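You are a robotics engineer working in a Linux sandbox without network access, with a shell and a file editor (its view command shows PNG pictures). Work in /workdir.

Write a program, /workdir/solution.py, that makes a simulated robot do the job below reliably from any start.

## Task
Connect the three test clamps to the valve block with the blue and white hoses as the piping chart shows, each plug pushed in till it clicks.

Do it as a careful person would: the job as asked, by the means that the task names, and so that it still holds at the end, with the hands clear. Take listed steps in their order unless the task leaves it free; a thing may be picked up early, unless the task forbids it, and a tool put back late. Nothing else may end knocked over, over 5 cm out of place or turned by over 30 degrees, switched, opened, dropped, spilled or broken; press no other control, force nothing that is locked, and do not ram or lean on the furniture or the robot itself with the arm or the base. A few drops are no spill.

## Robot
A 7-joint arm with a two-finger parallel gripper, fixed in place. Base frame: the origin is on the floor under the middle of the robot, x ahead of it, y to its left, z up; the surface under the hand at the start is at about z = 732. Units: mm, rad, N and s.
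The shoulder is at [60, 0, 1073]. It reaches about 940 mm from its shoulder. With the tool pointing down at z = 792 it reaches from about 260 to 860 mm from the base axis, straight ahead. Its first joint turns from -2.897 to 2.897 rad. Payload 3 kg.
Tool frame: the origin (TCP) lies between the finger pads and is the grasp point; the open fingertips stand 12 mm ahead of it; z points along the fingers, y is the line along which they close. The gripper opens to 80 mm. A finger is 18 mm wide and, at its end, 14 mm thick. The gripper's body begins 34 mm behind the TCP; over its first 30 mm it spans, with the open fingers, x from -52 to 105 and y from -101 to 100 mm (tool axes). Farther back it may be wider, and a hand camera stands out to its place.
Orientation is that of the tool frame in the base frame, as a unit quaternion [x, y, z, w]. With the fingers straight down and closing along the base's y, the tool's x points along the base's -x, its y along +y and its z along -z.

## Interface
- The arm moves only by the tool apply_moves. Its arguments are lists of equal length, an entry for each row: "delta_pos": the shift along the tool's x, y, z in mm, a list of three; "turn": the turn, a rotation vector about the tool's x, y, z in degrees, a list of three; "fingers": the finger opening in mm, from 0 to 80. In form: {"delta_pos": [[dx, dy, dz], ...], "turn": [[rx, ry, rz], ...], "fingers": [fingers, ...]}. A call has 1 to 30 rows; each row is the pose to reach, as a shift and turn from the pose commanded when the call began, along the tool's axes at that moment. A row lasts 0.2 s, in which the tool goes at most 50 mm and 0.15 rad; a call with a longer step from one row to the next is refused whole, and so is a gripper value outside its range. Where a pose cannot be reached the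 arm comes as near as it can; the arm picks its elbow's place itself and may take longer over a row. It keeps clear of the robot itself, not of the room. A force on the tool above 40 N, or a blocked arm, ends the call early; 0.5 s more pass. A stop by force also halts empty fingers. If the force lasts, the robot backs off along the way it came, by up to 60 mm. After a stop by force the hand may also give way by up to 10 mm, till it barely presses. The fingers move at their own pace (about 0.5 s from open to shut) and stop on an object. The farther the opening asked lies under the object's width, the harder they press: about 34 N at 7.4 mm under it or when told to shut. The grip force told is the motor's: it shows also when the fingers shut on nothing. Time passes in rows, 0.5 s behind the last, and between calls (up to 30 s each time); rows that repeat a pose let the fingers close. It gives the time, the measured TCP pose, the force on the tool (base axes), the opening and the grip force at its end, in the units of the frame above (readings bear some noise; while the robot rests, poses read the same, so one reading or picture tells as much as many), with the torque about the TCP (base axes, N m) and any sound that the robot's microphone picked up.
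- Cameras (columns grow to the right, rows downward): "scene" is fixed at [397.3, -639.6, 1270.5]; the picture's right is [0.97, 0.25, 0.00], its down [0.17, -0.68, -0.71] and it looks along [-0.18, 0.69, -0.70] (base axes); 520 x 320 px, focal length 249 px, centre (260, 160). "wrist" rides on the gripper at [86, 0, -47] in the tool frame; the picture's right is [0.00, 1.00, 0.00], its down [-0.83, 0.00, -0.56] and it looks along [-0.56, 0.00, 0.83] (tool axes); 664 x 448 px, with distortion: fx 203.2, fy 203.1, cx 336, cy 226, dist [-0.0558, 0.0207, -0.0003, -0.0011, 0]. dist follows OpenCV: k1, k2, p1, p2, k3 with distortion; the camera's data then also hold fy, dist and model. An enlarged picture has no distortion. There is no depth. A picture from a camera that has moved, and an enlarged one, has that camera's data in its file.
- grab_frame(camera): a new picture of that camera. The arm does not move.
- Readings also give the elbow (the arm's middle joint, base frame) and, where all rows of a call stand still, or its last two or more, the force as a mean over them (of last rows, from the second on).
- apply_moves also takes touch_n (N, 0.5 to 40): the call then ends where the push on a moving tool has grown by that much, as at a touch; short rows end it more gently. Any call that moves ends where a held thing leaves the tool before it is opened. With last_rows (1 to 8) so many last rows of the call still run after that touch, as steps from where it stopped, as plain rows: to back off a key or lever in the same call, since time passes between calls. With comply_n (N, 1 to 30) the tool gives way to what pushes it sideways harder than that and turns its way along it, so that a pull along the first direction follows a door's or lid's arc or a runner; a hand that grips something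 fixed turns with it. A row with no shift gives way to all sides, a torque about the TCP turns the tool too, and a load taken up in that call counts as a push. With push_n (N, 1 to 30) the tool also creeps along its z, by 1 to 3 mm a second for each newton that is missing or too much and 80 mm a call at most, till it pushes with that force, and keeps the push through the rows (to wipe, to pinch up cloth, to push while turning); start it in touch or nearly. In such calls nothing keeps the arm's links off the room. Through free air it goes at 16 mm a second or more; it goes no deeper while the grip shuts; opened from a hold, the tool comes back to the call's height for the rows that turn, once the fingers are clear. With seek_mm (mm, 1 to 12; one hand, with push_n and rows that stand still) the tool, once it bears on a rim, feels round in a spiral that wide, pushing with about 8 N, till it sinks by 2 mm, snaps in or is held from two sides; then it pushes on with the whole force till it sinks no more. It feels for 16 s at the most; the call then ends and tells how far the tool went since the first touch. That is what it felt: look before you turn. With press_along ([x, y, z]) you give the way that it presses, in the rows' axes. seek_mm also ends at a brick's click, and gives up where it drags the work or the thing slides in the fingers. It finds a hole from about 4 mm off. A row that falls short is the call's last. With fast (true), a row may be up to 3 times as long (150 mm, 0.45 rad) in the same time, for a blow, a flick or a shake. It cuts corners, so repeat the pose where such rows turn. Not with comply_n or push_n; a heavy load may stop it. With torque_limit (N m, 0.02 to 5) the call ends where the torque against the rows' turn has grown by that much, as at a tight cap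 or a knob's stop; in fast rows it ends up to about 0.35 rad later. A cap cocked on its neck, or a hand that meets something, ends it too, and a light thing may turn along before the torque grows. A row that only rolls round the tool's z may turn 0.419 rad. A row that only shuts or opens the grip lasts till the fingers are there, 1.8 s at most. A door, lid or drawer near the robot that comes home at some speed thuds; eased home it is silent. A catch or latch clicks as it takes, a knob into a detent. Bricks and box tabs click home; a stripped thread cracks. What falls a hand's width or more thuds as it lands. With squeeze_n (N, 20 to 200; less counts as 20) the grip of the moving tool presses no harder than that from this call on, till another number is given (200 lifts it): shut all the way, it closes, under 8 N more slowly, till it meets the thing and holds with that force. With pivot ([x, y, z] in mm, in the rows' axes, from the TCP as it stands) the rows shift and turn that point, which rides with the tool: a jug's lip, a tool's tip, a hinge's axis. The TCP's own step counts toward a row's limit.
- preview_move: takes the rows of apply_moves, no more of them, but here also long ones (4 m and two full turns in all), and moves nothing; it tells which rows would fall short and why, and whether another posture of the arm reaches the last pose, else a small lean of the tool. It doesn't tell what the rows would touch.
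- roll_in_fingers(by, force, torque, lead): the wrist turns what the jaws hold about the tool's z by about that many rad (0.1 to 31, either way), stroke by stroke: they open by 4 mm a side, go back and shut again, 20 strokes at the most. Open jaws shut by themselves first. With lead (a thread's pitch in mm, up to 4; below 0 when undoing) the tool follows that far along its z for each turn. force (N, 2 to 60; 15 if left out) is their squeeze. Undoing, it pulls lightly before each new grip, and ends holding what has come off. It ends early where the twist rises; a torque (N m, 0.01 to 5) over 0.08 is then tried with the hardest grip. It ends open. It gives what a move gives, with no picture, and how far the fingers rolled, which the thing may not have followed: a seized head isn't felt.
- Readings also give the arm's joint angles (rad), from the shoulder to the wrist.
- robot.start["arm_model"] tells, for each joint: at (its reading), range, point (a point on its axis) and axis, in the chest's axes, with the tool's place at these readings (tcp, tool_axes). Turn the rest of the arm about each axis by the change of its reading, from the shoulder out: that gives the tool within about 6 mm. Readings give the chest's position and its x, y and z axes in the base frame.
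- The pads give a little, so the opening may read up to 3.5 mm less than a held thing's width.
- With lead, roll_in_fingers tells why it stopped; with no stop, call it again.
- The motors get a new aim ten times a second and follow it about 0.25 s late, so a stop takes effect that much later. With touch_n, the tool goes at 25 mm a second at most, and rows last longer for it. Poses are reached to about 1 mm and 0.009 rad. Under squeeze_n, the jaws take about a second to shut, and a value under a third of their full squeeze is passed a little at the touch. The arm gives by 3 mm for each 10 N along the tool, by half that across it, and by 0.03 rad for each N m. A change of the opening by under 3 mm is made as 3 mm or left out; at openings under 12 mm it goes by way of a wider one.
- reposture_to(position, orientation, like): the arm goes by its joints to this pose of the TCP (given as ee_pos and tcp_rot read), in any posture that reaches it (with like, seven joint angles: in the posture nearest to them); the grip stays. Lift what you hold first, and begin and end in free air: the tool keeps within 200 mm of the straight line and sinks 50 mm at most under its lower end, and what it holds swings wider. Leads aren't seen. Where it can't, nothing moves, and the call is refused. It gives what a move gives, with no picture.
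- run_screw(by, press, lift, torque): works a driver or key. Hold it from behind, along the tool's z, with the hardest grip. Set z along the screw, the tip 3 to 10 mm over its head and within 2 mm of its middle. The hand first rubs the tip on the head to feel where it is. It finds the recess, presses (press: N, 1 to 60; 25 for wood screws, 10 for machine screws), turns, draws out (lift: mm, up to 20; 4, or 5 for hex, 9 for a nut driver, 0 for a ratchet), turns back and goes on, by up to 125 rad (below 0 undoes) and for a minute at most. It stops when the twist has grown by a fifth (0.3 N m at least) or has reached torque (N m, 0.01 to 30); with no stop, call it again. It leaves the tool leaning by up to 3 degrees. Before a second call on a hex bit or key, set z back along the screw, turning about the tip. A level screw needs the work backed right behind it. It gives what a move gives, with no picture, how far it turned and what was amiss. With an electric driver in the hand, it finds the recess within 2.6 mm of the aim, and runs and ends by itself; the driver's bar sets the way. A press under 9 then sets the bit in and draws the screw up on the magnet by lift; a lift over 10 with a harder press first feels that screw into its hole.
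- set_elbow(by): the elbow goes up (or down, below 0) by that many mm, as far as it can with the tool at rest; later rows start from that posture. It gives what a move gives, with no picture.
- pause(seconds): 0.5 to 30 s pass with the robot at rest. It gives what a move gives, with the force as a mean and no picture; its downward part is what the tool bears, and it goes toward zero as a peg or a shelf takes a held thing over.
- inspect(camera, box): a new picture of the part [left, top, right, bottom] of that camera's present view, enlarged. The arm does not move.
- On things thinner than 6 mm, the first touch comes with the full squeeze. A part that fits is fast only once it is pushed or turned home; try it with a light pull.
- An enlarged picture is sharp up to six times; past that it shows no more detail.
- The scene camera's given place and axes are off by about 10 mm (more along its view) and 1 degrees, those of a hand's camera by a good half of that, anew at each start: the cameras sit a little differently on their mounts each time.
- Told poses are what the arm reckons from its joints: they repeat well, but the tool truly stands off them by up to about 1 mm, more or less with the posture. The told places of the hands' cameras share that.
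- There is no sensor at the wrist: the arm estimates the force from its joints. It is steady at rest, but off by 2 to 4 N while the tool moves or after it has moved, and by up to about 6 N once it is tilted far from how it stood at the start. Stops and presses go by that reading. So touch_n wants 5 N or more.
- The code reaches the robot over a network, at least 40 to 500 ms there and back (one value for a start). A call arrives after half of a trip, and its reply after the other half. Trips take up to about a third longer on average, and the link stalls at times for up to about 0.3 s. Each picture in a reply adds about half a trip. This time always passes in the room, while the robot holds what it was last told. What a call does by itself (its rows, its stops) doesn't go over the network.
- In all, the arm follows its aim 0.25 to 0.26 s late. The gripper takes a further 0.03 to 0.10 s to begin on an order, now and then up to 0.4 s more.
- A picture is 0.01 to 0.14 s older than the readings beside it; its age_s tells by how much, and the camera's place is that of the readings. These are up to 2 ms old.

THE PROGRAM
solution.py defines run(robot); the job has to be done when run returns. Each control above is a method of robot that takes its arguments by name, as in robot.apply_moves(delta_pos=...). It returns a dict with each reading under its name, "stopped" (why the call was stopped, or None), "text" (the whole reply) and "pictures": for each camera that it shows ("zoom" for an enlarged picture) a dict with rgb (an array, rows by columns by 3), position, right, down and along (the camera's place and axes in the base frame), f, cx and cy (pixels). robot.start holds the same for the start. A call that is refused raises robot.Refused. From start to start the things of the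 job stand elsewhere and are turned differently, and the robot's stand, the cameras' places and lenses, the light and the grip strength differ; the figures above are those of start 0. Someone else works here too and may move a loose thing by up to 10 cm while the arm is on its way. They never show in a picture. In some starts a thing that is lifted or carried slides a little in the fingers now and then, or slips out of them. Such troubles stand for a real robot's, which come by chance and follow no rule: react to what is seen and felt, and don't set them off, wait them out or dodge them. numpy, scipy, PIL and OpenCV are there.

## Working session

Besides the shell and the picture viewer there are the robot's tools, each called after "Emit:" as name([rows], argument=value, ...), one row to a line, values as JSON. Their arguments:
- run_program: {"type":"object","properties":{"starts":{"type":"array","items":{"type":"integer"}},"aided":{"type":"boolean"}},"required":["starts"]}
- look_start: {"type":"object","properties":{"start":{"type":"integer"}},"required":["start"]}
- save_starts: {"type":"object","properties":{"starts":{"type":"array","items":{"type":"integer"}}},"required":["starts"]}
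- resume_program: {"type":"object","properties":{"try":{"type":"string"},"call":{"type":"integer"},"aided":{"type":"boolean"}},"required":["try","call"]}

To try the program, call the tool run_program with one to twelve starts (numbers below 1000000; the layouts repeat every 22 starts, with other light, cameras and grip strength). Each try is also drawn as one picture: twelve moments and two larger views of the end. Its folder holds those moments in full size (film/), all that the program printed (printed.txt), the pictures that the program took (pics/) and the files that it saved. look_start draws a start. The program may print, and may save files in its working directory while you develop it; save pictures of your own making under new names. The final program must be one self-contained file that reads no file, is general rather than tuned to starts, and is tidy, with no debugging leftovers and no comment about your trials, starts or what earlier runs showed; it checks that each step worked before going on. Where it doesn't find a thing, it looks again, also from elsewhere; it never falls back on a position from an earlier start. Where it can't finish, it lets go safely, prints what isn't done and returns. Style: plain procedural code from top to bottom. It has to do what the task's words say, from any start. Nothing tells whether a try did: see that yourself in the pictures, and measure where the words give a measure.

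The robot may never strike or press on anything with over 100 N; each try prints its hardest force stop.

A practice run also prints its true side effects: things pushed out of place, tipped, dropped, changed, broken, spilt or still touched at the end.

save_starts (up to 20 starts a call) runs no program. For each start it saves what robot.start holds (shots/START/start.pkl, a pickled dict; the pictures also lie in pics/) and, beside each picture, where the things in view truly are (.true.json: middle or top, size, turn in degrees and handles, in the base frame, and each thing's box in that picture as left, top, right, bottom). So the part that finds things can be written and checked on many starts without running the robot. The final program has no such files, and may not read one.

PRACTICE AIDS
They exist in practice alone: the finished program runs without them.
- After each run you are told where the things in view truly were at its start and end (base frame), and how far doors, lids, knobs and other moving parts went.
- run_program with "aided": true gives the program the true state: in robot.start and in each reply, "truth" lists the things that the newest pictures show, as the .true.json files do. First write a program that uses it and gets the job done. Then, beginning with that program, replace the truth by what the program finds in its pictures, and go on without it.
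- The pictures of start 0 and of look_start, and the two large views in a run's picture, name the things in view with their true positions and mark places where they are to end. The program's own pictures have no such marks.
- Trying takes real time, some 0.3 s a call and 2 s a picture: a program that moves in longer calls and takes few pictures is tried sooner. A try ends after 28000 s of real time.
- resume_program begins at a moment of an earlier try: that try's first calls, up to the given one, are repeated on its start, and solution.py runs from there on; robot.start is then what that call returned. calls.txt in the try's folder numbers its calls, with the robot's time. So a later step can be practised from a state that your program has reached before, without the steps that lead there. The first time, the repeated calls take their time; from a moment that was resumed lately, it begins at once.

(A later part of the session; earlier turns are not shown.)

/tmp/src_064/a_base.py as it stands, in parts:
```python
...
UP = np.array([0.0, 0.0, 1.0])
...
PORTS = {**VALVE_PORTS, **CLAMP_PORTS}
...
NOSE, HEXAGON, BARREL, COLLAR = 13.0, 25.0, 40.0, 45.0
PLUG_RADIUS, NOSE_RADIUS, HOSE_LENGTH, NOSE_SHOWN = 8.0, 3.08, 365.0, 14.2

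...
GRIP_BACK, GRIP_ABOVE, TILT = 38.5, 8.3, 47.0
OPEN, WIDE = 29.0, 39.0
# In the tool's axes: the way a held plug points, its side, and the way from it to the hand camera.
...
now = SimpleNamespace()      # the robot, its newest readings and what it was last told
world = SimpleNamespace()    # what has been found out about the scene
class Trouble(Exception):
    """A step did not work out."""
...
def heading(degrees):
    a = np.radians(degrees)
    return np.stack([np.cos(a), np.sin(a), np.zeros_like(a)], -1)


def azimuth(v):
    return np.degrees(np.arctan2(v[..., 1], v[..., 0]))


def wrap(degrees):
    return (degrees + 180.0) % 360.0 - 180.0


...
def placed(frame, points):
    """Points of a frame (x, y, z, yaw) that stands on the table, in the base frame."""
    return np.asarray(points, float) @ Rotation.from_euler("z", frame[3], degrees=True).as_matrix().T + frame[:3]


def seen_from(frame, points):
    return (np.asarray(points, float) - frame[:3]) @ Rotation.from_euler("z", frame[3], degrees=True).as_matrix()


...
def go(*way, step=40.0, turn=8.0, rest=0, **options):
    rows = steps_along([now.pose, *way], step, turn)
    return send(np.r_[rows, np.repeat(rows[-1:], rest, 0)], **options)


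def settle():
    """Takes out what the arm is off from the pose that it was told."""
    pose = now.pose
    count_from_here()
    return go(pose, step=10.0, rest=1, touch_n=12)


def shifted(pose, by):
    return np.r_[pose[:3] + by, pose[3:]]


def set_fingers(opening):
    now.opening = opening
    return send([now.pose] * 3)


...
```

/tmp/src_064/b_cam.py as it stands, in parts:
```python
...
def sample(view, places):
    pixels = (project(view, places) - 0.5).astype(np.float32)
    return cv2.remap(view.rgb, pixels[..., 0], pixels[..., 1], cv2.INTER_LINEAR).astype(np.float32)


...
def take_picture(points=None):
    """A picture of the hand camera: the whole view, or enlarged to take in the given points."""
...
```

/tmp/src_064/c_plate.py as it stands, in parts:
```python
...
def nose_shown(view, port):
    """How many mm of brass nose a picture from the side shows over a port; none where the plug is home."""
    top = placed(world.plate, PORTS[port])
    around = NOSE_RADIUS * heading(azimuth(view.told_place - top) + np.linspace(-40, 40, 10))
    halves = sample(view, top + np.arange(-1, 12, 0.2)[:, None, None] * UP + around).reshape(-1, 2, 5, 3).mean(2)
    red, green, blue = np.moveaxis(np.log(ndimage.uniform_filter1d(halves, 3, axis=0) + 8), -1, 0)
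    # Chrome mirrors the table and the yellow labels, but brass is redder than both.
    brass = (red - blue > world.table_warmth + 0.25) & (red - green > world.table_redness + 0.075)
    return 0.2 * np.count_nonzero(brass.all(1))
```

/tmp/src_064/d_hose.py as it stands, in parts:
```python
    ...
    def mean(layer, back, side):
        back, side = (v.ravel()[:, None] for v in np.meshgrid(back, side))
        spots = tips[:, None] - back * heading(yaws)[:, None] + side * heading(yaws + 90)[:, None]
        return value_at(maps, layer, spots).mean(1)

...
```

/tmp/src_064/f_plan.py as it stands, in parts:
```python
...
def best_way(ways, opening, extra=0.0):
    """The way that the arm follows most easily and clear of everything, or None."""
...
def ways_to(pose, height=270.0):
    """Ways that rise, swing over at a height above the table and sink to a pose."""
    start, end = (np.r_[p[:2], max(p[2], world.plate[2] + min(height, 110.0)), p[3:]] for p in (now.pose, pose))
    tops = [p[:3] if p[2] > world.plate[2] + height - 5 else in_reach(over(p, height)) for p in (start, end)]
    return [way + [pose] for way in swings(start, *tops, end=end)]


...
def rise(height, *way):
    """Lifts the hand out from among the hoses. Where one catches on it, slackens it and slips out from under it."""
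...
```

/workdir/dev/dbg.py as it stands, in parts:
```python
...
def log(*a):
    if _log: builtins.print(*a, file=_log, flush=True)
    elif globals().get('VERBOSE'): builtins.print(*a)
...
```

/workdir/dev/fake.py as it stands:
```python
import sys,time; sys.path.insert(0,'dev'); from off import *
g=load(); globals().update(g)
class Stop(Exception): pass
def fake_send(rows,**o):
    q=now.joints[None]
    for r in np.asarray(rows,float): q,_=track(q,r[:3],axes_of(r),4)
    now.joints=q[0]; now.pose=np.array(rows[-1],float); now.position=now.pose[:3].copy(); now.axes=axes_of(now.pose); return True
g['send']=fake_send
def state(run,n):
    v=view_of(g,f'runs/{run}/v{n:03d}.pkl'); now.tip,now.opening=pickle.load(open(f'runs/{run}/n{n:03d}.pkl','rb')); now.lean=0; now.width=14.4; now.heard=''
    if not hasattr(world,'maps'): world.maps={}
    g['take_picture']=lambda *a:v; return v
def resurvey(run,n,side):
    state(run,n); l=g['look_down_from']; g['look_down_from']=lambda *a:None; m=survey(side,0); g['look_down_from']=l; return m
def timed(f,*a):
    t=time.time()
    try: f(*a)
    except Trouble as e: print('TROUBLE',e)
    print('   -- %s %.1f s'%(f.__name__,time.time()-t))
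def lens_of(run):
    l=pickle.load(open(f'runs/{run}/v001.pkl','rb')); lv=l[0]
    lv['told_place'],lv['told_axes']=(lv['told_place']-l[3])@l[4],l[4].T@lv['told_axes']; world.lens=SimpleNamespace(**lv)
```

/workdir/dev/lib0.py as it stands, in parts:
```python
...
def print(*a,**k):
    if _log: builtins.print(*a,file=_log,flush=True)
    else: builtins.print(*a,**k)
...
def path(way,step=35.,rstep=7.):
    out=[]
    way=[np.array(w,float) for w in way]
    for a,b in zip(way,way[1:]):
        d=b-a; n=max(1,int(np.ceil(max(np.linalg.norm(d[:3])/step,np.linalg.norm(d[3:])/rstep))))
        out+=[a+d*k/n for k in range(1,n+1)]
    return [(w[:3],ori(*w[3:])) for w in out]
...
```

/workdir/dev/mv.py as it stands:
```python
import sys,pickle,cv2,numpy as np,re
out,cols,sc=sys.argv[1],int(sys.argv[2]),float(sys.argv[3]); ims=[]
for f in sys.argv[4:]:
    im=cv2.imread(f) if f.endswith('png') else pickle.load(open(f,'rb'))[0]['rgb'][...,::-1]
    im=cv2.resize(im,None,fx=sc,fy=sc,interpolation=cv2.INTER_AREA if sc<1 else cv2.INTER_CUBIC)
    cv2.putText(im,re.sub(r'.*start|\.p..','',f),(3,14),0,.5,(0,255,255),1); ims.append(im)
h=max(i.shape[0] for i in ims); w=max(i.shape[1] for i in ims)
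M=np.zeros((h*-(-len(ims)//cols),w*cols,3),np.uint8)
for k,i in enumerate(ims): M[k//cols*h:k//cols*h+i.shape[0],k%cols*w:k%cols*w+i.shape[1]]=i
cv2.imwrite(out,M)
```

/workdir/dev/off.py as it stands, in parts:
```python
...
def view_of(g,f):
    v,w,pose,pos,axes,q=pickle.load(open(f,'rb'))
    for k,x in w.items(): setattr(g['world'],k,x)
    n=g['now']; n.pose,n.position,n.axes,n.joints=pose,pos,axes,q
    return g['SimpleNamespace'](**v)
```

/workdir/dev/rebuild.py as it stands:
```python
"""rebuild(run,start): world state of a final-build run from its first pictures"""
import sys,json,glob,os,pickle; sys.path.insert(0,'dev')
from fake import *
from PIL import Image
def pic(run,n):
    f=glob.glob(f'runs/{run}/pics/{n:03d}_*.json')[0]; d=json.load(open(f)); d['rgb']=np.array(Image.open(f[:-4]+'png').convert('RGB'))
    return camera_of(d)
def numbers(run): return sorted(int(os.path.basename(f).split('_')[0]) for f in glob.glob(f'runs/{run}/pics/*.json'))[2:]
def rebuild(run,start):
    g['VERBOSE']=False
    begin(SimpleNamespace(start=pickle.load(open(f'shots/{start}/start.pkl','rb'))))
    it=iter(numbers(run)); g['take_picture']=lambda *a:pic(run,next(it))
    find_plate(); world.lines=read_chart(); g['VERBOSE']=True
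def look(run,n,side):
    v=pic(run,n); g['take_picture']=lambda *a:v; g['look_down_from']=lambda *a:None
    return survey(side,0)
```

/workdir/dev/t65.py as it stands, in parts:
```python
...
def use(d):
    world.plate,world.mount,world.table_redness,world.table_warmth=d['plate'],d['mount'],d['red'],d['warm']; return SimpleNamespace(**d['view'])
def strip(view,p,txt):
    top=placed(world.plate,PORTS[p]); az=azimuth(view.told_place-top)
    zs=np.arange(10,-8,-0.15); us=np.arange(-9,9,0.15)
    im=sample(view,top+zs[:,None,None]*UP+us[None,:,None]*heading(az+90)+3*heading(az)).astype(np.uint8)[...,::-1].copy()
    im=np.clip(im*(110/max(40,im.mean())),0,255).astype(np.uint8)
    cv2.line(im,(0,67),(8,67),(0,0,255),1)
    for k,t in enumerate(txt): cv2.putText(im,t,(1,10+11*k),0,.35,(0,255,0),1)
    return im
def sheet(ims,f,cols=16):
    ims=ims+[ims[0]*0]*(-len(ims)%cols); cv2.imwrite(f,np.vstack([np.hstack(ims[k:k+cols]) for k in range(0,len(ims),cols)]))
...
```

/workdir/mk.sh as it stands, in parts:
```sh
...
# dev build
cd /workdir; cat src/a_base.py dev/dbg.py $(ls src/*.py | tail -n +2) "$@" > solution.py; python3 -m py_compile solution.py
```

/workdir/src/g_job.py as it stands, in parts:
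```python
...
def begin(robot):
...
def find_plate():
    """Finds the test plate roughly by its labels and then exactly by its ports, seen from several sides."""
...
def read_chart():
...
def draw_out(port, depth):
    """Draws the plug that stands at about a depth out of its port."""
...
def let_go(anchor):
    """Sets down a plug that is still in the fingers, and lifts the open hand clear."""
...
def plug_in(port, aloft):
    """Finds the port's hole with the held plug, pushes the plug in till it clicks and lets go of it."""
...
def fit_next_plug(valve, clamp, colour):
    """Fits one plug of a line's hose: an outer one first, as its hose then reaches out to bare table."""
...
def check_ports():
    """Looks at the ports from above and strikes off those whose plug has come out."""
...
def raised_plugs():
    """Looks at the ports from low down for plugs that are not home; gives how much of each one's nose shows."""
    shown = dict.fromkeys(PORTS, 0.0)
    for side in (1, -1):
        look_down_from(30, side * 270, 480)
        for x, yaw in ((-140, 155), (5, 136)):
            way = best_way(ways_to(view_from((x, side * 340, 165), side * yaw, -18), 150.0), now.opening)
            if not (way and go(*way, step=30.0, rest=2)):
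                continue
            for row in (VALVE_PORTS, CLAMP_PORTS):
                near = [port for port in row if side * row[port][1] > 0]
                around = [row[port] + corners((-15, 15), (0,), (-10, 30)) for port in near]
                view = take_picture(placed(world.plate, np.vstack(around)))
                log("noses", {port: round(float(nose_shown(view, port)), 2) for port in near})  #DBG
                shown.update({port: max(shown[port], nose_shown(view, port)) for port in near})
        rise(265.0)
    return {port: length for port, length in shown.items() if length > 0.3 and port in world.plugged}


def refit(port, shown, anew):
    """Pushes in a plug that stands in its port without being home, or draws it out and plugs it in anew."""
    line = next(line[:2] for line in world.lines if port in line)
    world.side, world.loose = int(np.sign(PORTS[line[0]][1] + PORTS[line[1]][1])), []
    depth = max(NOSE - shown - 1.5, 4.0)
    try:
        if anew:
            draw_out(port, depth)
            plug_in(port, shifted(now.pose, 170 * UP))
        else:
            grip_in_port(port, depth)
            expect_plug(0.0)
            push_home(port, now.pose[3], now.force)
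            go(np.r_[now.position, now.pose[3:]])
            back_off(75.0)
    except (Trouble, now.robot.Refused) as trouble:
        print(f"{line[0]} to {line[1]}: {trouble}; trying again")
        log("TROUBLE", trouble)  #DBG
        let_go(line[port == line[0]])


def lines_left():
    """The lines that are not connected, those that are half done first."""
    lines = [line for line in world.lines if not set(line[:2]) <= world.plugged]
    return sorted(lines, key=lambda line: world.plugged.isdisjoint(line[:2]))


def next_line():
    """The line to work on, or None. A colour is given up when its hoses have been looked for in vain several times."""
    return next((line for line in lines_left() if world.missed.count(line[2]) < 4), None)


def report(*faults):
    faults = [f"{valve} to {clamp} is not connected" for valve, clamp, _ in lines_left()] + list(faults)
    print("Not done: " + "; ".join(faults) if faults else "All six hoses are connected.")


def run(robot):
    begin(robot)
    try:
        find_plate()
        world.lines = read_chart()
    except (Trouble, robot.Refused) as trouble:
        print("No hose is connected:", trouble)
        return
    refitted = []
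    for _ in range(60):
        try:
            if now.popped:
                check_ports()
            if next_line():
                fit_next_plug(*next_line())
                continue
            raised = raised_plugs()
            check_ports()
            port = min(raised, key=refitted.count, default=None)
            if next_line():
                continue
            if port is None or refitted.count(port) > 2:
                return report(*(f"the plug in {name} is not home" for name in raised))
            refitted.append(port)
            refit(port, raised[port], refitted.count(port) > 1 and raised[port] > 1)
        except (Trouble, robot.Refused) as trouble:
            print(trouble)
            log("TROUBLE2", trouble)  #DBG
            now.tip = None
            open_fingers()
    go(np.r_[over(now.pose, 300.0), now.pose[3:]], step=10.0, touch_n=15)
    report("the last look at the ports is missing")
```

View /workdir/runs/064_start1762/film.png

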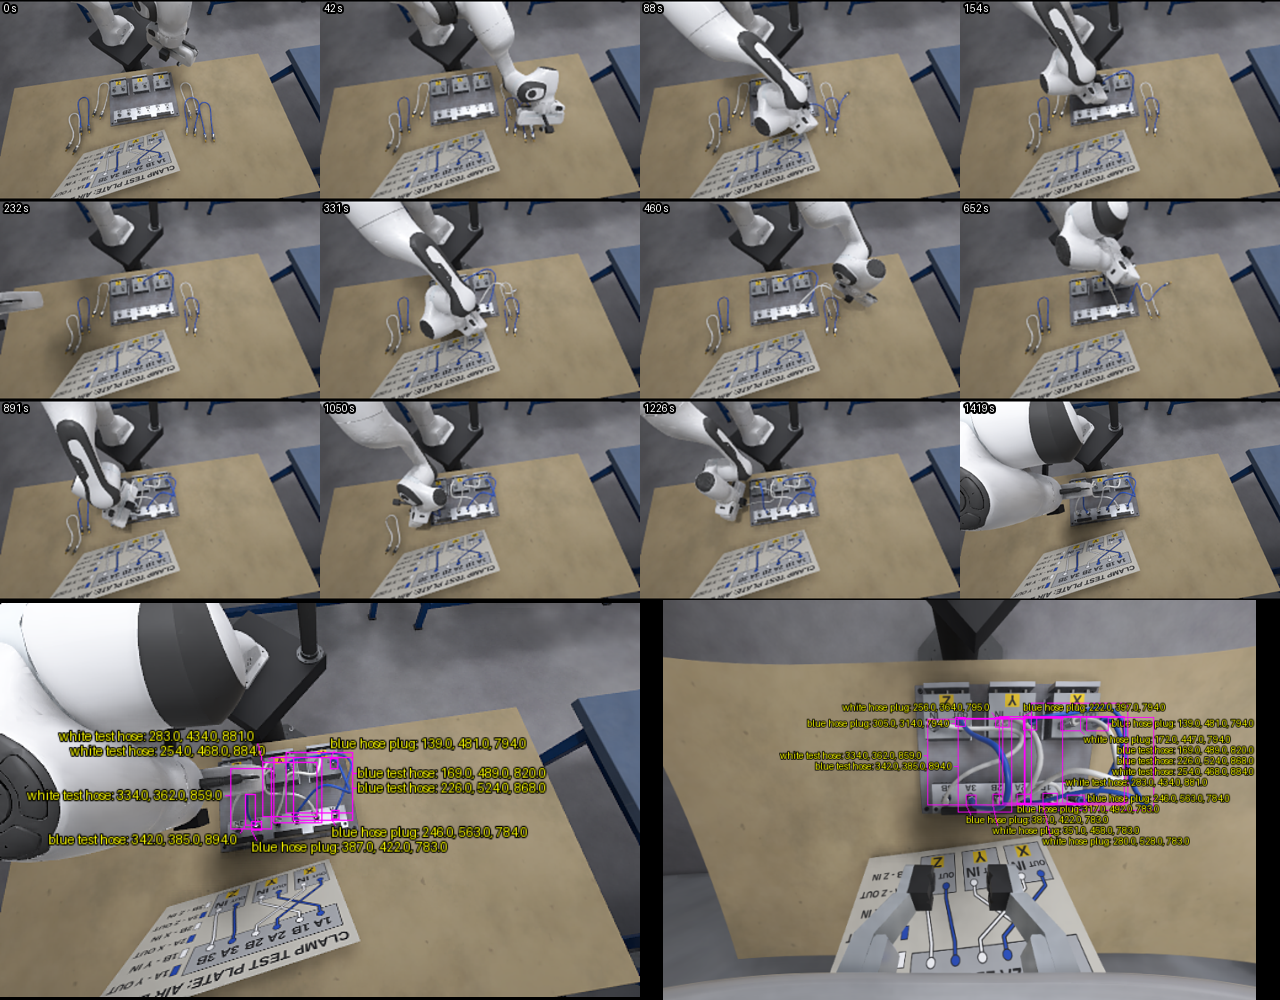

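```bash
cd /workdir; python3 - <<'E'
s=open('src/c_plate.py').read()
old=s[s.index("    around = NOSE_RADIUS * heading(azimuth(view.told_place - top) + np.linspace(-40"):]
new='''    around = NOSE_RADIUS * heading(azimuth(view.told_place - top) + np.linspace(-50, 50, 10))
    rows = sample(view, top + np.arange(-3, 12, 0.2)[:, None, None] * UP + around).mean(1)
    red, green, blue = np.log(ndimage.uniform_filter1d(rows, 3, axis=0) + 4).T
    # Chrome mirrors the table and the yellow labels, but brass is redder than both.
    brass = (red - blue > world.table_warmth + 0.2) & (red - green > world.table_redness + 0.06)
    return 0.2 * np.count_nonzero(brass)
'''
print(old); s=s.replace(old,new); open('src/c_plate.py','w').write(s)

s=open('src/g_job.py').read()
a=s.index("def refit(port, shown, anew):"); b=s.index("def lines_left():")
s=s[:a]+'''def other_end(port):
    return next(line[port == line[0]] for line in world.lines if port in line)


def press_home(port, turn):
    """Presses a plug down by its collar, from above and with the fingertips astride its hose."""
    on_collar = placed(world.plate, PORTS[port]) + (COLLAR - NOSE + FINGERTIP) * UP
    along = world.plate[3] + azimuth(PORTS[other_end(port)] - PORTS[port]) + turn
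    ways, costs, now.opening = [], [], OPEN
    for skew in (0, 180, 25, 205, -25, 155):
        pose = np.r_[on_collar + 7 * UP, along + skew, 0, 0]
        found = [way + [pose] for way in ways_to(shifted(pose, 45 * UP), 250.0)]
        ways, costs = ways + found, costs + [abs(wrap(2 * skew)) / 25] * len(found)
    way = best_way(ways, OPEN, np.array(costs))
    if not way:
        raise Trouble("there is no way to the plug in port " + port)
    log("press", port, way[-1][3] - world.plate[3])  #DBG
    if go(*way[:-1], step=30.0, rest=1) and settle() and go(way[-1], step=8.0, touch_n=14):
        take_picture()  #DBG
        set_fingers(HOSE_WIDTH + 1)
        go(shifted(way[-1], -14 * UP), step=3.0, rest=1, touch_n=20)
        log("pressed", port, (now.position - on_collar).round(1), now.force.round(), now.width)  #DBG
    now.opening = OPEN
    go(np.r_[now.position, now.pose[3:]], rest=2)
    rise(250.0)


def refit(port, shown, attempt):
    """Presses a plug that stands in its port without being home; at later attempts it is plugged in anew."""
    world.side, world.loose = int(np.sign(PORTS[port][1] + PORTS[other_end(port)][1])), []
    try:
        if attempt < 3 or shown < 1:
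            press_home(port, 60.0 * attempt)
        else:
            draw_out(port, max(NOSE - shown - 1.5, 4.0))
            plug_in(port, shifted(now.pose, 170 * UP))
    except (Trouble, now.robot.Refused) as trouble:
        print(f"{port}: {trouble}; trying again")
        log("TROUBLE", trouble)  #DBG
        let_go(other_end(port))


'''+s[b:]
s=s.replace('''    refitted = []
    for _ in range(60):
        try:
            if now.popped:
                check_ports()
            if next_line():
                fit_next_plug(*next_line())
                continue
            raised = raised_plugs()
            check_ports()
            port = min(raised, key=refitted.count, default=None)
            if next_line():
                continue
            if port is None or refitted.count(port) > 2:
                return report(*(f"the plug in {name} is not home" for name in raised))
            refitted.append(port)
            refit(port, raised[port], refitted.count(port) > 1 and raised[port] > 1)
''','''    refitted = []
    for _ in range(60):
        try:
            if now.popped:
                check_ports()
            if next_line():
                fit_next_plug(*next_line())
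                continue
            if not refitted:    # a tug at a hose lifts its plugs a little, so all are pressed once more
                for port in [port for port in PORTS if port in world.plugged and other_end(port) in world.plugged]:
                    refitted.append(port)
                    refit(port, 0.0, 0)
            raised = raised_plugs()
            check_ports()
            port = min(raised, key=refitted.count, default=None)
            if next_line():
                continue
            if port is None or refitted.count(port) > 4:
                return report(*(f"the plug in {name} is not home" for name in raised))
            refit(port, raised[port], refitted.count(port))
            refitted.append(port)
''')
s=s.replace("if length > 0.3 and port in world.plugged}","if length > 0 and port in world.plugged}")
open('src/g_job.py','w').write(s)
s=open('src/a_base.py').read()
s=s.replace("PLUG_RADIUS, NOSE_RADIUS, HOSE_LENGTH, NOSE_SHOWN = 8.0, 3.08, 365.0, 14.2","PLUG_RADIUS, NOSE_RADIUS, NOSE_SHOWN, HOSE_LENGTH, HOSE_WIDTH = 8.0, 3.08, 14.2, 365.0, 6.0")
s=s.replace("OPEN, WIDE = 29.0, 39.0","OPEN, WIDE, FINGERTIP = 29.0, 39.0, 12.0")
open('src/a_base.py','w').write(s)
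E
cat > /tmp/t66.py <<'E'
import sys; sys.path.insert(0,'dev')
from t65 import *
for d in data:
    v=use(d)
    for p in d['ports']:
        if nose_shown(v,p)>0: print(d['run'][-4:],d['n'],p,round(nose_shown(v,p),1),end='; ')
E
python3 /tmp/t66.py
cat > /tmp/exp2.py <<'E'


_back_off = back_off
def back_off(length):
    if length == 75.0:
        go(np.r_[now.position, now.pose[3:]], rest=2)
        z0 = now.position[2]
        go(shifted(now.pose, 3.0 * UP), step=1.0, rest=1)
        for _ in range(6):
            if now.position[2] - z0 > 1.0:
                break
            go(shifted(now.pose, 1.0 * UP), rest=2)
        log("EXP raised", now.position[2] - z0)
        go(np.r_[now.position, now.pose[3:]], rest=1)
    _back_off(length)


def run(robot):
    begin(robot)
    find_plate()
    world.lines = read_chart()[:2]
    for _ in range(7):
        if next_line():
            fit_next_plug(*next_line())
    for port in [port for port in PORTS if port in world.plugged and other_end(port) in world.plugged]:
        refit(port, 0.0, 0)
    log("EXP", raised_plugs())
E
./mk.sh /tmp/exp2.py
```

```text
    around = NOSE_RADIUS * heading(azimuth(view.told_place - top) + np.linspace(-40, 40, 10))
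    halves = sample(view, top + np.arange(-1, 12, 0.2)[:, None, None] * UP + around).reshape(-1, 2, 5, 3).mean(2)
    red, green, blue = np.moveaxis(np.log(ndimage.uniform_filter1d(halves, 3, axis=0) + 8), -1, 0)
    # Chrome mirrors the table and the yellow labels, but brass is redder than both.
    brass = (red - blue > world.table_warmth + 0.25) & (red - green > world.table_redness + 0.075)
    return 0.2 * np.count_nonzero(brass.all(1))

t885 3 Y OUT 7.0; t885 5 Y OUT 1.0; t885 20 Y OUT 0.2; 1105 95 1B 2.2; 1105 97 1B 1.2; 1111 78 2B 0.8; 1118 71 1A 0.4; 1105 1 1B 2.0; 1105 3 1B 1.4; 1105 7 Y IN 0.6; 1326 119 Y OUT 1.0; 1326 121 Y OUT 0.6; 1327 111 Y OUT 0.6; 1327 115 Y IN 0.6; 1333 110 Y OUT 3.0; 1333 112 Y OUT 2.4; 1333 121 Y OUT 2.8; 1333 123 Y OUT 2.2; 1333 134 Y OUT 0.4; 1556 572 2A 0.4; 1762 525 Y IN 0.6; 1762 528 Y IN 0.2; 1767 653 1B 1.2; 1767 656 1B 1.2; 1767 662 Y IN 0.6; 1767 665 Y IN 0.8; 1767 702 Y IN 0.6; 1767 705 Y IN 0.4; 
```

Emit:
run_program(starts=[1773,1760,1764])

```text
start 1773: the program ran to its end; ended at 515 s after 221 calls; force stops 0; side effects: none; picture: runs/068_start1773/film.png
truly, at the start (base frame, mm): blue test hose middle [97.0, 640.0, 726.0]; blue hose plug middle [194.0, 687.0, 728.0], turned -165.0 degrees; blue hose plug middle [215.0, 652.0, 728.0], turned -162.0 degrees; blue test hose middle [-38.0, 737.0, 724.0]; blue hose plug middle [43.0, 816.0, 728.0], turned -146.0 degrees; blue hose plug middle [66.0, 782.0, 728.0], turned -146.0 degrees; blue test hose middle [488.0, 165.0, 724.0]; blue hose plug middle [558.0, 255.0, 728.0], turned -138.0 degrees; blue hose plug middle [586.0, 223.0, 728.0], turned -138.0 degrees; white test hose middle [75.0, 700.0, 726.0]; white hose plug middle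 [154.0, 783.0, 728.0], turned -143.0 degrees; white hose plug middle [176.0, 748.0, 728.0], turned 131.0 degrees; white test hose middle [421.0, 226.0, 724.0]; white hose plug middle [486.0, 319.0, 728.0], turned -136.0 degrees; white hose plug middle [515.0, 289.0, 728.0], turned -136.0 degrees; white test hose middle [618.0, 155.0, 724.0]
truly, at the end (base frame, mm): blue test hose middle [87.0, 725.0, 724.0]; blue hose plug middle [191.0, 707.0, 728.0], turned 155.0 degrees; blue hose plug middle [194.0, 675.0, 728.0], turned 158.0 degrees; blue test hose middle [176.0, 495.0, 824.0]; blue hose plug middle [247.0, 563.0, 783.0], turned -60.0 degrees; blue hose plug middle [222.0, 397.0, 794.0], turned -71.0 degrees; blue test hose middle [488.0, 165.0, 724.0]; blue hose plug middle [558.0, 255.0, 728.0], turned -138.0 degrees; blue hose plug middle [586.0, 223.0, 728.0], turned -138.0 degrees; white test hose middle [214.0, 479.0, 810.0]; white hose plug middle [280.0, 529.0, 783.0], turned -67.0 degrees; white hose plug middle [256.0, 363.0, 793.0], turned -103.0 degrees; white test hose middle [421.0, 226.0, 724.0]; white hose plug middle [486.0, 319.0, 728.0], turned -136.0 degrees; white hose plug middle [515.0, 289.0, 728.0], turned -136.0 degrees; white test hose middle [618.0, 155.0, 724.0]
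1A to Y OUT: the fingers met something beside the plug; trying again
1B to Y IN: the plug was taken badly; trying again

start 1760: the program ran to its end; ended at 496 s after 194 calls; force stops 0; side effects: none; picture: runs/068_start1760/film.png
truly, at the start (base frame, mm): blue test hose middle [443.0, 248.0, 724.0]; blue hose plug middle [557.0, 248.0, 728.0], turned 170.0 degrees; blue hose plug middle [549.0, 207.0, 728.0], turned 170.0 degrees; blue test hose middle [443.0, 411.0, 725.0]; blue hose plug middle [542.0, 467.0, 728.0], turned -162.0 degrees; blue hose plug middle [554.0, 429.0, 729.0], turned -62.0 degrees; blue test hose middle [706.0, -250.0, 729.0]; blue hose plug middle [807.0, -201.0, 728.0], turned 162.0 degrees; blue hose plug middle [793.0, -241.0, 728.0], turned 156.0 degrees; white test hose middle [575.0, 394.0, 724.0]; white hose plug middle [677.0, 344.0, 728.0], turned 144.0 degrees; white hose plug middle [652.0, 310.0, 728.0], turned 144.0 degrees; white test hose middle [579.0, -260.0, 724.0]; white hose plug middle [688.0, -227.0, 728.0], turned -172.0 degrees; white hose plug middle [692.0, -268.0, 728.0], turned -176.0 degrees; white test hose middle [641.0, -385.0, 724.0]
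truly, at the end (base frame, mm): blue test hose middle [522.0, 123.0, 802.0]; blue hose plug middle [622.0, 124.0, 783.0], turned -51.0 degrees; blue hose plug middle [488.0, 24.0, 794.0], turned -61.0 degrees; blue test hose middle [451.0, 392.0, 724.0]; blue hose plug middle [542.0, 467.0, 728.0], turned -160.0 degrees; blue hose plug middle [571.0, 386.0, 728.0], turned -165.0 degrees; blue test hose middle [706.0, -250.0, 729.0]; blue hose plug middle [807.0, -201.0, 728.0], turned 162.0 degrees; blue hose plug middle [793.0, -241.0, 728.0], turned 156.0 degrees; white test hose middle [532.0, 82.0, 804.0]; white hose plug middle [622.0, 76.0, 783.0], turned -103.0 degrees; white hose plug middle [488.0, -24.0, 794.0], turned -85.0 degrees; white test hose middle [579.0, -260.0, 724.0]; white hose plug middle [688.0, -227.0, 728.0], turned -172.0 degrees; white hose plug middle [692.0, -268.0, 728.0], turned -176.0 degrees; white test hose middle [641.0, -385.0, 724.0]
1A to Y OUT: the plug was taken badly; trying again

start 1764: the program ran to its end; ended at 396 s after 175 calls; force stops 0; side effects: none; picture: runs/068_start1764/film.png
truly, at the start (base frame, mm): blue test hose middle [420.0, 295.0, 724.0]; blue hose plug middle [531.0, 320.0, 728.0], turned -178.0 degrees; blue hose plug middle [532.0, 278.0, 728.0], turned -178.0 degrees; blue test hose middle [282.0, 491.0, 724.0]; blue hose plug middle [396.0, 483.0, 728.0], turned 165.0 degrees; blue hose plug middle [385.0, 442.0, 728.0], turned 165.0 degrees; blue test hose middle [394.0, -277.0, 724.0]; blue hose plug middle [507.0, -263.0, 728.0], turned 177.0 degrees; blue hose plug middle [505.0, -305.0, 728.0], turned 177.0 degrees; white test hose middle [493.0, 380.0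, 724.0]; white hose plug middle [607.0, 384.0, 728.0], turned 171.0 degrees; white hose plug middle [600.0, 342.0, 728.0], turned 171.0 degrees; white test hose middle [317.0, -169.0, 724.0]; white hose plug middle [434.0, -177.0, 728.0], turned 152.0 degrees; white hose plug middle [414.0, -213.0, 728.0], turned 151.0 degrees; white test hose middle [390.0, -410.0, 724.0]
truly, at the end (base frame, mm): blue test hose middle [420.0, 295.0, 724.0]; blue hose plug middle [531.0, 320.0, 728.0], turned -178.0 degrees; blue hose plug middle [532.0, 278.0, 728.0], turned -178.0 degrees; blue test hose middle [367.0, 177.0, 824.0]; blue hose plug middle [472.0, 174.0, 783.0], turned -54.0 degrees; blue hose plug middle [338.0, 74.0, 794.0], turned -40.0 degrees; blue test hose middle [394.0, -277.0, 724.0]; blue hose plug middle [507.0, -263.0, 728.0], turned 177.0 degrees; blue hose plug middle [505.0, -305.0, 728.0], turned 177.0 degrees; white test hose middle [391.0, 108.0, 788.0]; white hose plug middle [338.0, 26.0, 794.0], turned -40.0 degrees; white hose plug middle [472.0, 126.0, 783.0], turned -135.0 degrees; white test hose middle [317.0, -169.0, 724.0]; white hose plug middle [434.0, -177.0, 728.0], turned 152.0 degrees; white hose plug middle [414.0, -213.0, 728.0], turned 151.0 degrees; white test hose middle [390.0, -410.0, 724.0]
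```

```bash
cd /workdir; cp /tmp/solution_064.py solution.py; for r in runs/068_*; do echo == $r; grep -E "^EXP|^pressed|^press |noses|HOOK|TROUBLE" $r/log.txt | cut -c1-150; done; grep -A22 "^press 1A" runs/068_start1760/log.txt | sed 's/ q \[[^]]*\]//' | cut -c1-190
fs=""; for r in runs/068_*; do for n in $(grep -A6 "^press " $r/log.txt | grep "^picture" | cut -d' ' -f2); do fs="$fs $r/v$(printf %03d $n).pkl"; done; done; python3 dev/mv.py /tmp/p.png 4 0.72 $fs
```

```text
== runs/068_start1760
TROUBLE the plug was taken badly
EXP raised 2.0
EXP raised 2.0
EXP raised 1.3999999999999773
EXP raised 1.1000000000000227
press 1A -143.26717333551065
pressed 1A [1.6 0.6 4.4] [-4. -0.  7.] 9.4
press 1B -143.26717333551065
pressed 1B [1.7 2.7 6.7] [-4.  1.  6.] 10.1
press Y OUT 216.73282666448938
pressed Y OUT [ 2.2  0.7 -0.3] [-0.  0. 18.] 6.8
press Y IN 216.73282666448938
pressed Y IN [ 1.3  0.1 -0.4] [-2.  0. 18.] 7.8
noses {'1A': 0.0, '1B': 0.0, '2A': 0.0}
noses {'X OUT': 0.0, 'X IN': 0.0, 'Y OUT': 0.0}
noses {'1A': 0.0, '1B': 0.0, '2A': 0.0}
noses {'X OUT': 0.0, 'X IN': 0.0, 'Y OUT': 0.0}
noses {'2B': 0.0, '3A': 0.0, '3B': 0.0}
noses {'Y IN': 0.0, 'Z OUT': 0.0, 'Z IN': 0.0}
noses {'2B': 0.0, '3A': 0.0, '3B': 0.0}
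noses {'Y IN': 0.0, 'Z OUT': 0.0, 'Z IN': 0.0}
EXP {}
== runs/068_start1764
EXP raised 1.5
EXP raised 1.2999999999999545
EXP raised 2.6000000000000227
EXP raised 1.7999999999999545
press 1A -143.26717333551065
pressed 1A [1.2 0.7 4.9] [-4. -1.  7.] 9.1
press 1B -143.26717333551065
pressed 1B [1.4 2.1 5.2] [0. 3. 1.] 7.0
press Y OUT 36.732826664489366
pressed Y OUT [2.  0.9 0.3] [-1.  0.  3.] 6.8
press Y IN 36.732826664489366
pressed Y IN [1.4 0.4 0.1] [-0.  1.  8.] 7.8
noses {'1A': 0.8, '1B': 0.0, '2A': 0.0}
noses {'X OUT': 0.0, 'X IN': 0.0, 'Y OUT': 0.0}
noses {'1A': 0.0, '1B': 0.0, '2A': 0.0}
noses {'X OUT': 0.0, 'X IN': 0.0, 'Y OUT': 0.0}
noses {'2B': 0.0, '3A': 0.0, '3B': 0.0}
noses {'Y IN': 0.0, 'Z OUT': 0.0, 'Z IN': 0.0}
noses {'2B': 0.0, '3A': 0.0, '3B': 0.0}
noses {'Y IN': 0.0, 'Z OUT': 0.0, 'Z IN': 0.0}
EXP {'1A': np.float64(0.8)}
== runs/068_start1773
EXP raised 2.0
TROUBLE the fingers met something beside the plug
EXP raised 1.3000000000000682
EXP raised 1.400000000000091
TROUBLE the plug was taken badly
EXP raised 1.6000000000000227
press 1A -143.26717333551065
pressed 1A [-0.4  2.   3.8] [-2. -1.  7.] 11.2
press 1B -143.26717333551065
pressed 1B [-0.3  1.2 -1.2] [-2.  0. 12.] 6.9
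press Y OUT 216.73282666448938
pressed Y OUT [ 0.6  0.7 -1.3] [-2. -2. 22.] 7.8
press Y IN 191.73282666448938
pressed Y IN [ 0.6  1.4 -0.9] [0. 2. 4.] 6.8
noses {'1A': 0.0, '1B': 0.0, '2A': 0.0}
noses {'X OUT': 0.0, 'X IN': 0.0, 'Y OUT': 0.0}
noses {'1A': 0.0, '1B': 0.0, '2A': 0.0}
noses {'X OUT': 0.0, 'X IN': 0.0, 'Y OUT': 0.0}
noses {'2B': 0.0, '3A': 0.0, '3B': 0.0}
noses {'Y IN': 0.0, 'Z OUT': 0.0, 'Z IN': 0.0}
noses {'2B': 0.0, '3A': 0.0, '3B': 0.0}
noses {'Y IN': 0.0, 'Z OUT': 0.0, 'Z IN': 0.0}
EXP {}
press 1A -143.26717333551065
send 22 t 369.1 to [ 622.31  124.28  869.78 -143.62    0.      0.  ] err [-0.61  0.22 -0.28] F [-0.39 -0.64  0.42] w 29.0  
send 2 t 370.4 to [ 622.31  124.28  869.78 -143.62    0.      0.  ] err [ 0.19 -0.68  0.82] F [-0.6 -0.9 -0.4] w 29.0  
send 6 t 373.1 to [ 622.31  124.28  824.78 -143.62    0.      0.  ] err [0.09 1.42 0.72] F [-3.4  2.1  1.8] w 29.4  
picture 31
send 3 t 375.9 to [ 622.31  124.28  824.78 -143.62    0.      0.  ] err [-0.41 -0.28  0.72] F [-2.34  0.3   0.53] w 9.8  
send 6 t 378.2 to [ 622.31  124.28  810.78 -143.62    0.      0.  ] err [ 1.59  0.62 11.42] F [-4.2 -0.1  6.6] w 9.4 stopped in row 6: the force on the tool changed by as much as was asked; 
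pressed 1A [1.6 0.6 4.4] [-4. -0.  7.] 9.4
send 3 t 381.3 to [ 623.9   124.9   822.2  -143.53   -0.22    0.07] err [-1.2 -0.1  2. ] F [-1.96 -0.75 -0.24] w 29.0  
send 16 t 388.4 to [ 623.9   124.9   970.78 -143.53   -0.22    0.07] err [ 0.3  -0.5  -2.28] F [-1.2  0.3 -1. ] w 29.0  
way 6 of 108 cost 0.4 step 0.10 margin 0.88 ends [ 0.38  0.47 -0.23  2.15  0.2   0.54 -0.64]
press 1B -143.26717333551065
send 11 t 391.7 to [ 622.01   76.28  869.78 -143.62    0.      0.  ] err [ 0.79 -0.08 -2.48] F [-1.3  -0.17  0.69] w 29.0  
resync 2.2 0.0
send 2 t 393.0 to [ 622.8    76.2   867.3  -143.64    0.      0.  ] err [0.  0.1 0.1] F [-1.49 -0.35  0.86] w 29.0  
send 6 t 395.6 to [ 622.01   76.28  824.78 -143.62    0.      0.  ] err [-0.61  0.32  0.72] F [-1.9  2.2  3. ] w 29.4  
picture 32
send 3 t 398.4 to [ 622.01   76.28  824.78 -143.62    0.      0.  ] err [-0.51  0.82  1.52] F [-2.38  2.37  2.88] w 10.9  
send 6 t 400.4 to [ 622.01   76.28  810.78 -143.62    0.      0.  ] err [ 1.69  2.72 13.72] F [-4.3  1.2  6. ] w 10.1 stopped in row 6: the force on the tool changed by as much as was asked;
pressed 1B [1.7 2.7 6.7] [-4.  1.  6.] 10.1
send 3 t 403.0 to [ 623.7    79.    824.5  -143.38   -0.43   -0.22] err [-0.5  0.2  0.3] F [-1.19  0.19 -0.04] w 29.0  
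send 16 t 409.9 to [ 623.7    79.    970.78 -143.38   -0.43   -0.22] err [ 0.3  -0.4  -1.88] F [-0.7 -0.2 -2. ] w 29.0  
way 35 of 108 cost 0.9 step 0.14 margin 0.40 ends [ 0.4   0.16 -0.32  2.63  0.14  0.36 -0.68]
```

View /tmp/p.png

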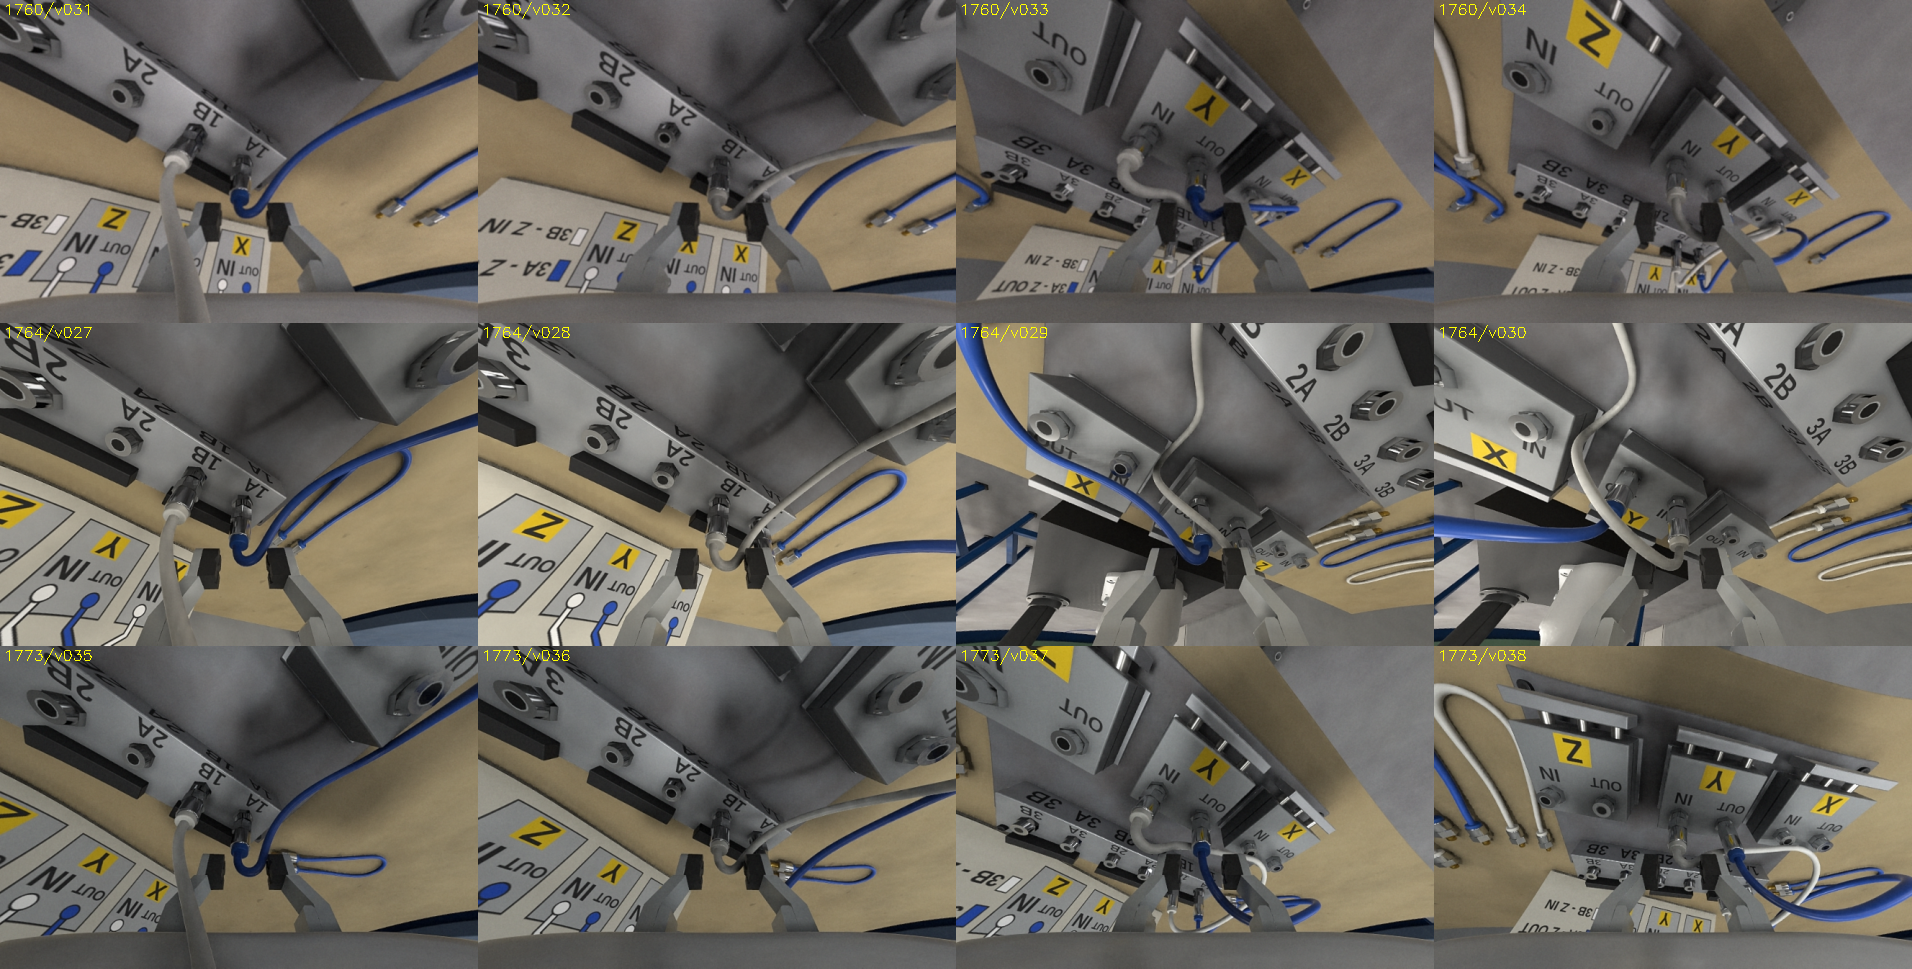

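```bash
cd /workdir; cat > /tmp/t67.py <<'E'
import sys; sys.path.insert(0,'dev')
from t65 import *
ims=[]
for run in ('068_start1760','068_start1764','068_start1773'):
    fs=sorted(glob.glob(f'runs/{run}/v*.pkl'))
    low=[f for f in fs if (v:=view_of(g,f)) and abs((l:=seen_from(world.plate,v.told_place))[2]-165)<12 and abs(abs(l[1])-340)<15][-8:]
    for k,ps in ((0,('1A','1B')),(2,('1A','1B')),(1,('Y OUT',)),(3,('Y OUT',)),(5,('Y IN',)),(7,('Y IN',))):
        if k>=len(low): continue
        v=view_of(g,low[k])
        for p in ps: ims.append(cv2.resize(strip(v,p,[run[-4:]+' '+p]),None,fx=1.8,fy=1.8))
sheet(ims,'/tmp/sheet.png',8)
E
python3 /tmp/t67.py; cat dev/t62.py
```

```text
import sys; sys.path.insert(0,'dev')
from rebuild import *
run='064_start1769'; rebuild(run,1769); print(world.plate)
world.plugged=set(PORTS)-{'3A','3B','Z IN','Z OUT'}; now.reply={'stopped':None,'clock':0}; now.width=29
ld=g['look_down_from']; g['reposture']=lambda p:None
def sf(o): raise Stop
for n,att in ((449,0),(463,0),(468,1),(472,2),(487,2)):
    g['VERBOSE']=False; x,y=((30, 270), (90, 330), (-30, 200))[att]; ld(x,-y,480); g['VERBOSE']=True
    print('=== picture',n,now.joints.round(2)); m=look(run,n,-1); pl=[p for p in m.plugs if p.colour=='blue']
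    print(choose_grip(m,pl)); g['set_fingers']=sf; q=now.joints.copy(); p=now.pose.copy()
    try: print(move_aside(m,pl,'Z OUT' if n==449 else None,att>0))
    except Stop: print('pinched',now.joints.round(2))
    now.joints,now.pose=q,p; world.shunned=[]
vs=[pic(run,n) for n in (491,493,495,498)]
print(hose_on_plate(vs,'blue'))Traceback (most recent call last):
  File "/tmp/t67.py", line 6, in <module>
    low=[f for f in fs if (v:=view_of(g,f)) and abs((l:=seen_from(world.plate,v.told_place))[2]-165)<12 and abs(abs(l[1])-340)<15][-8:]
                                                                  ^^^^^^^^^^^
AttributeError: 'types.SimpleNamespace' object has no attribute 'plate'
```

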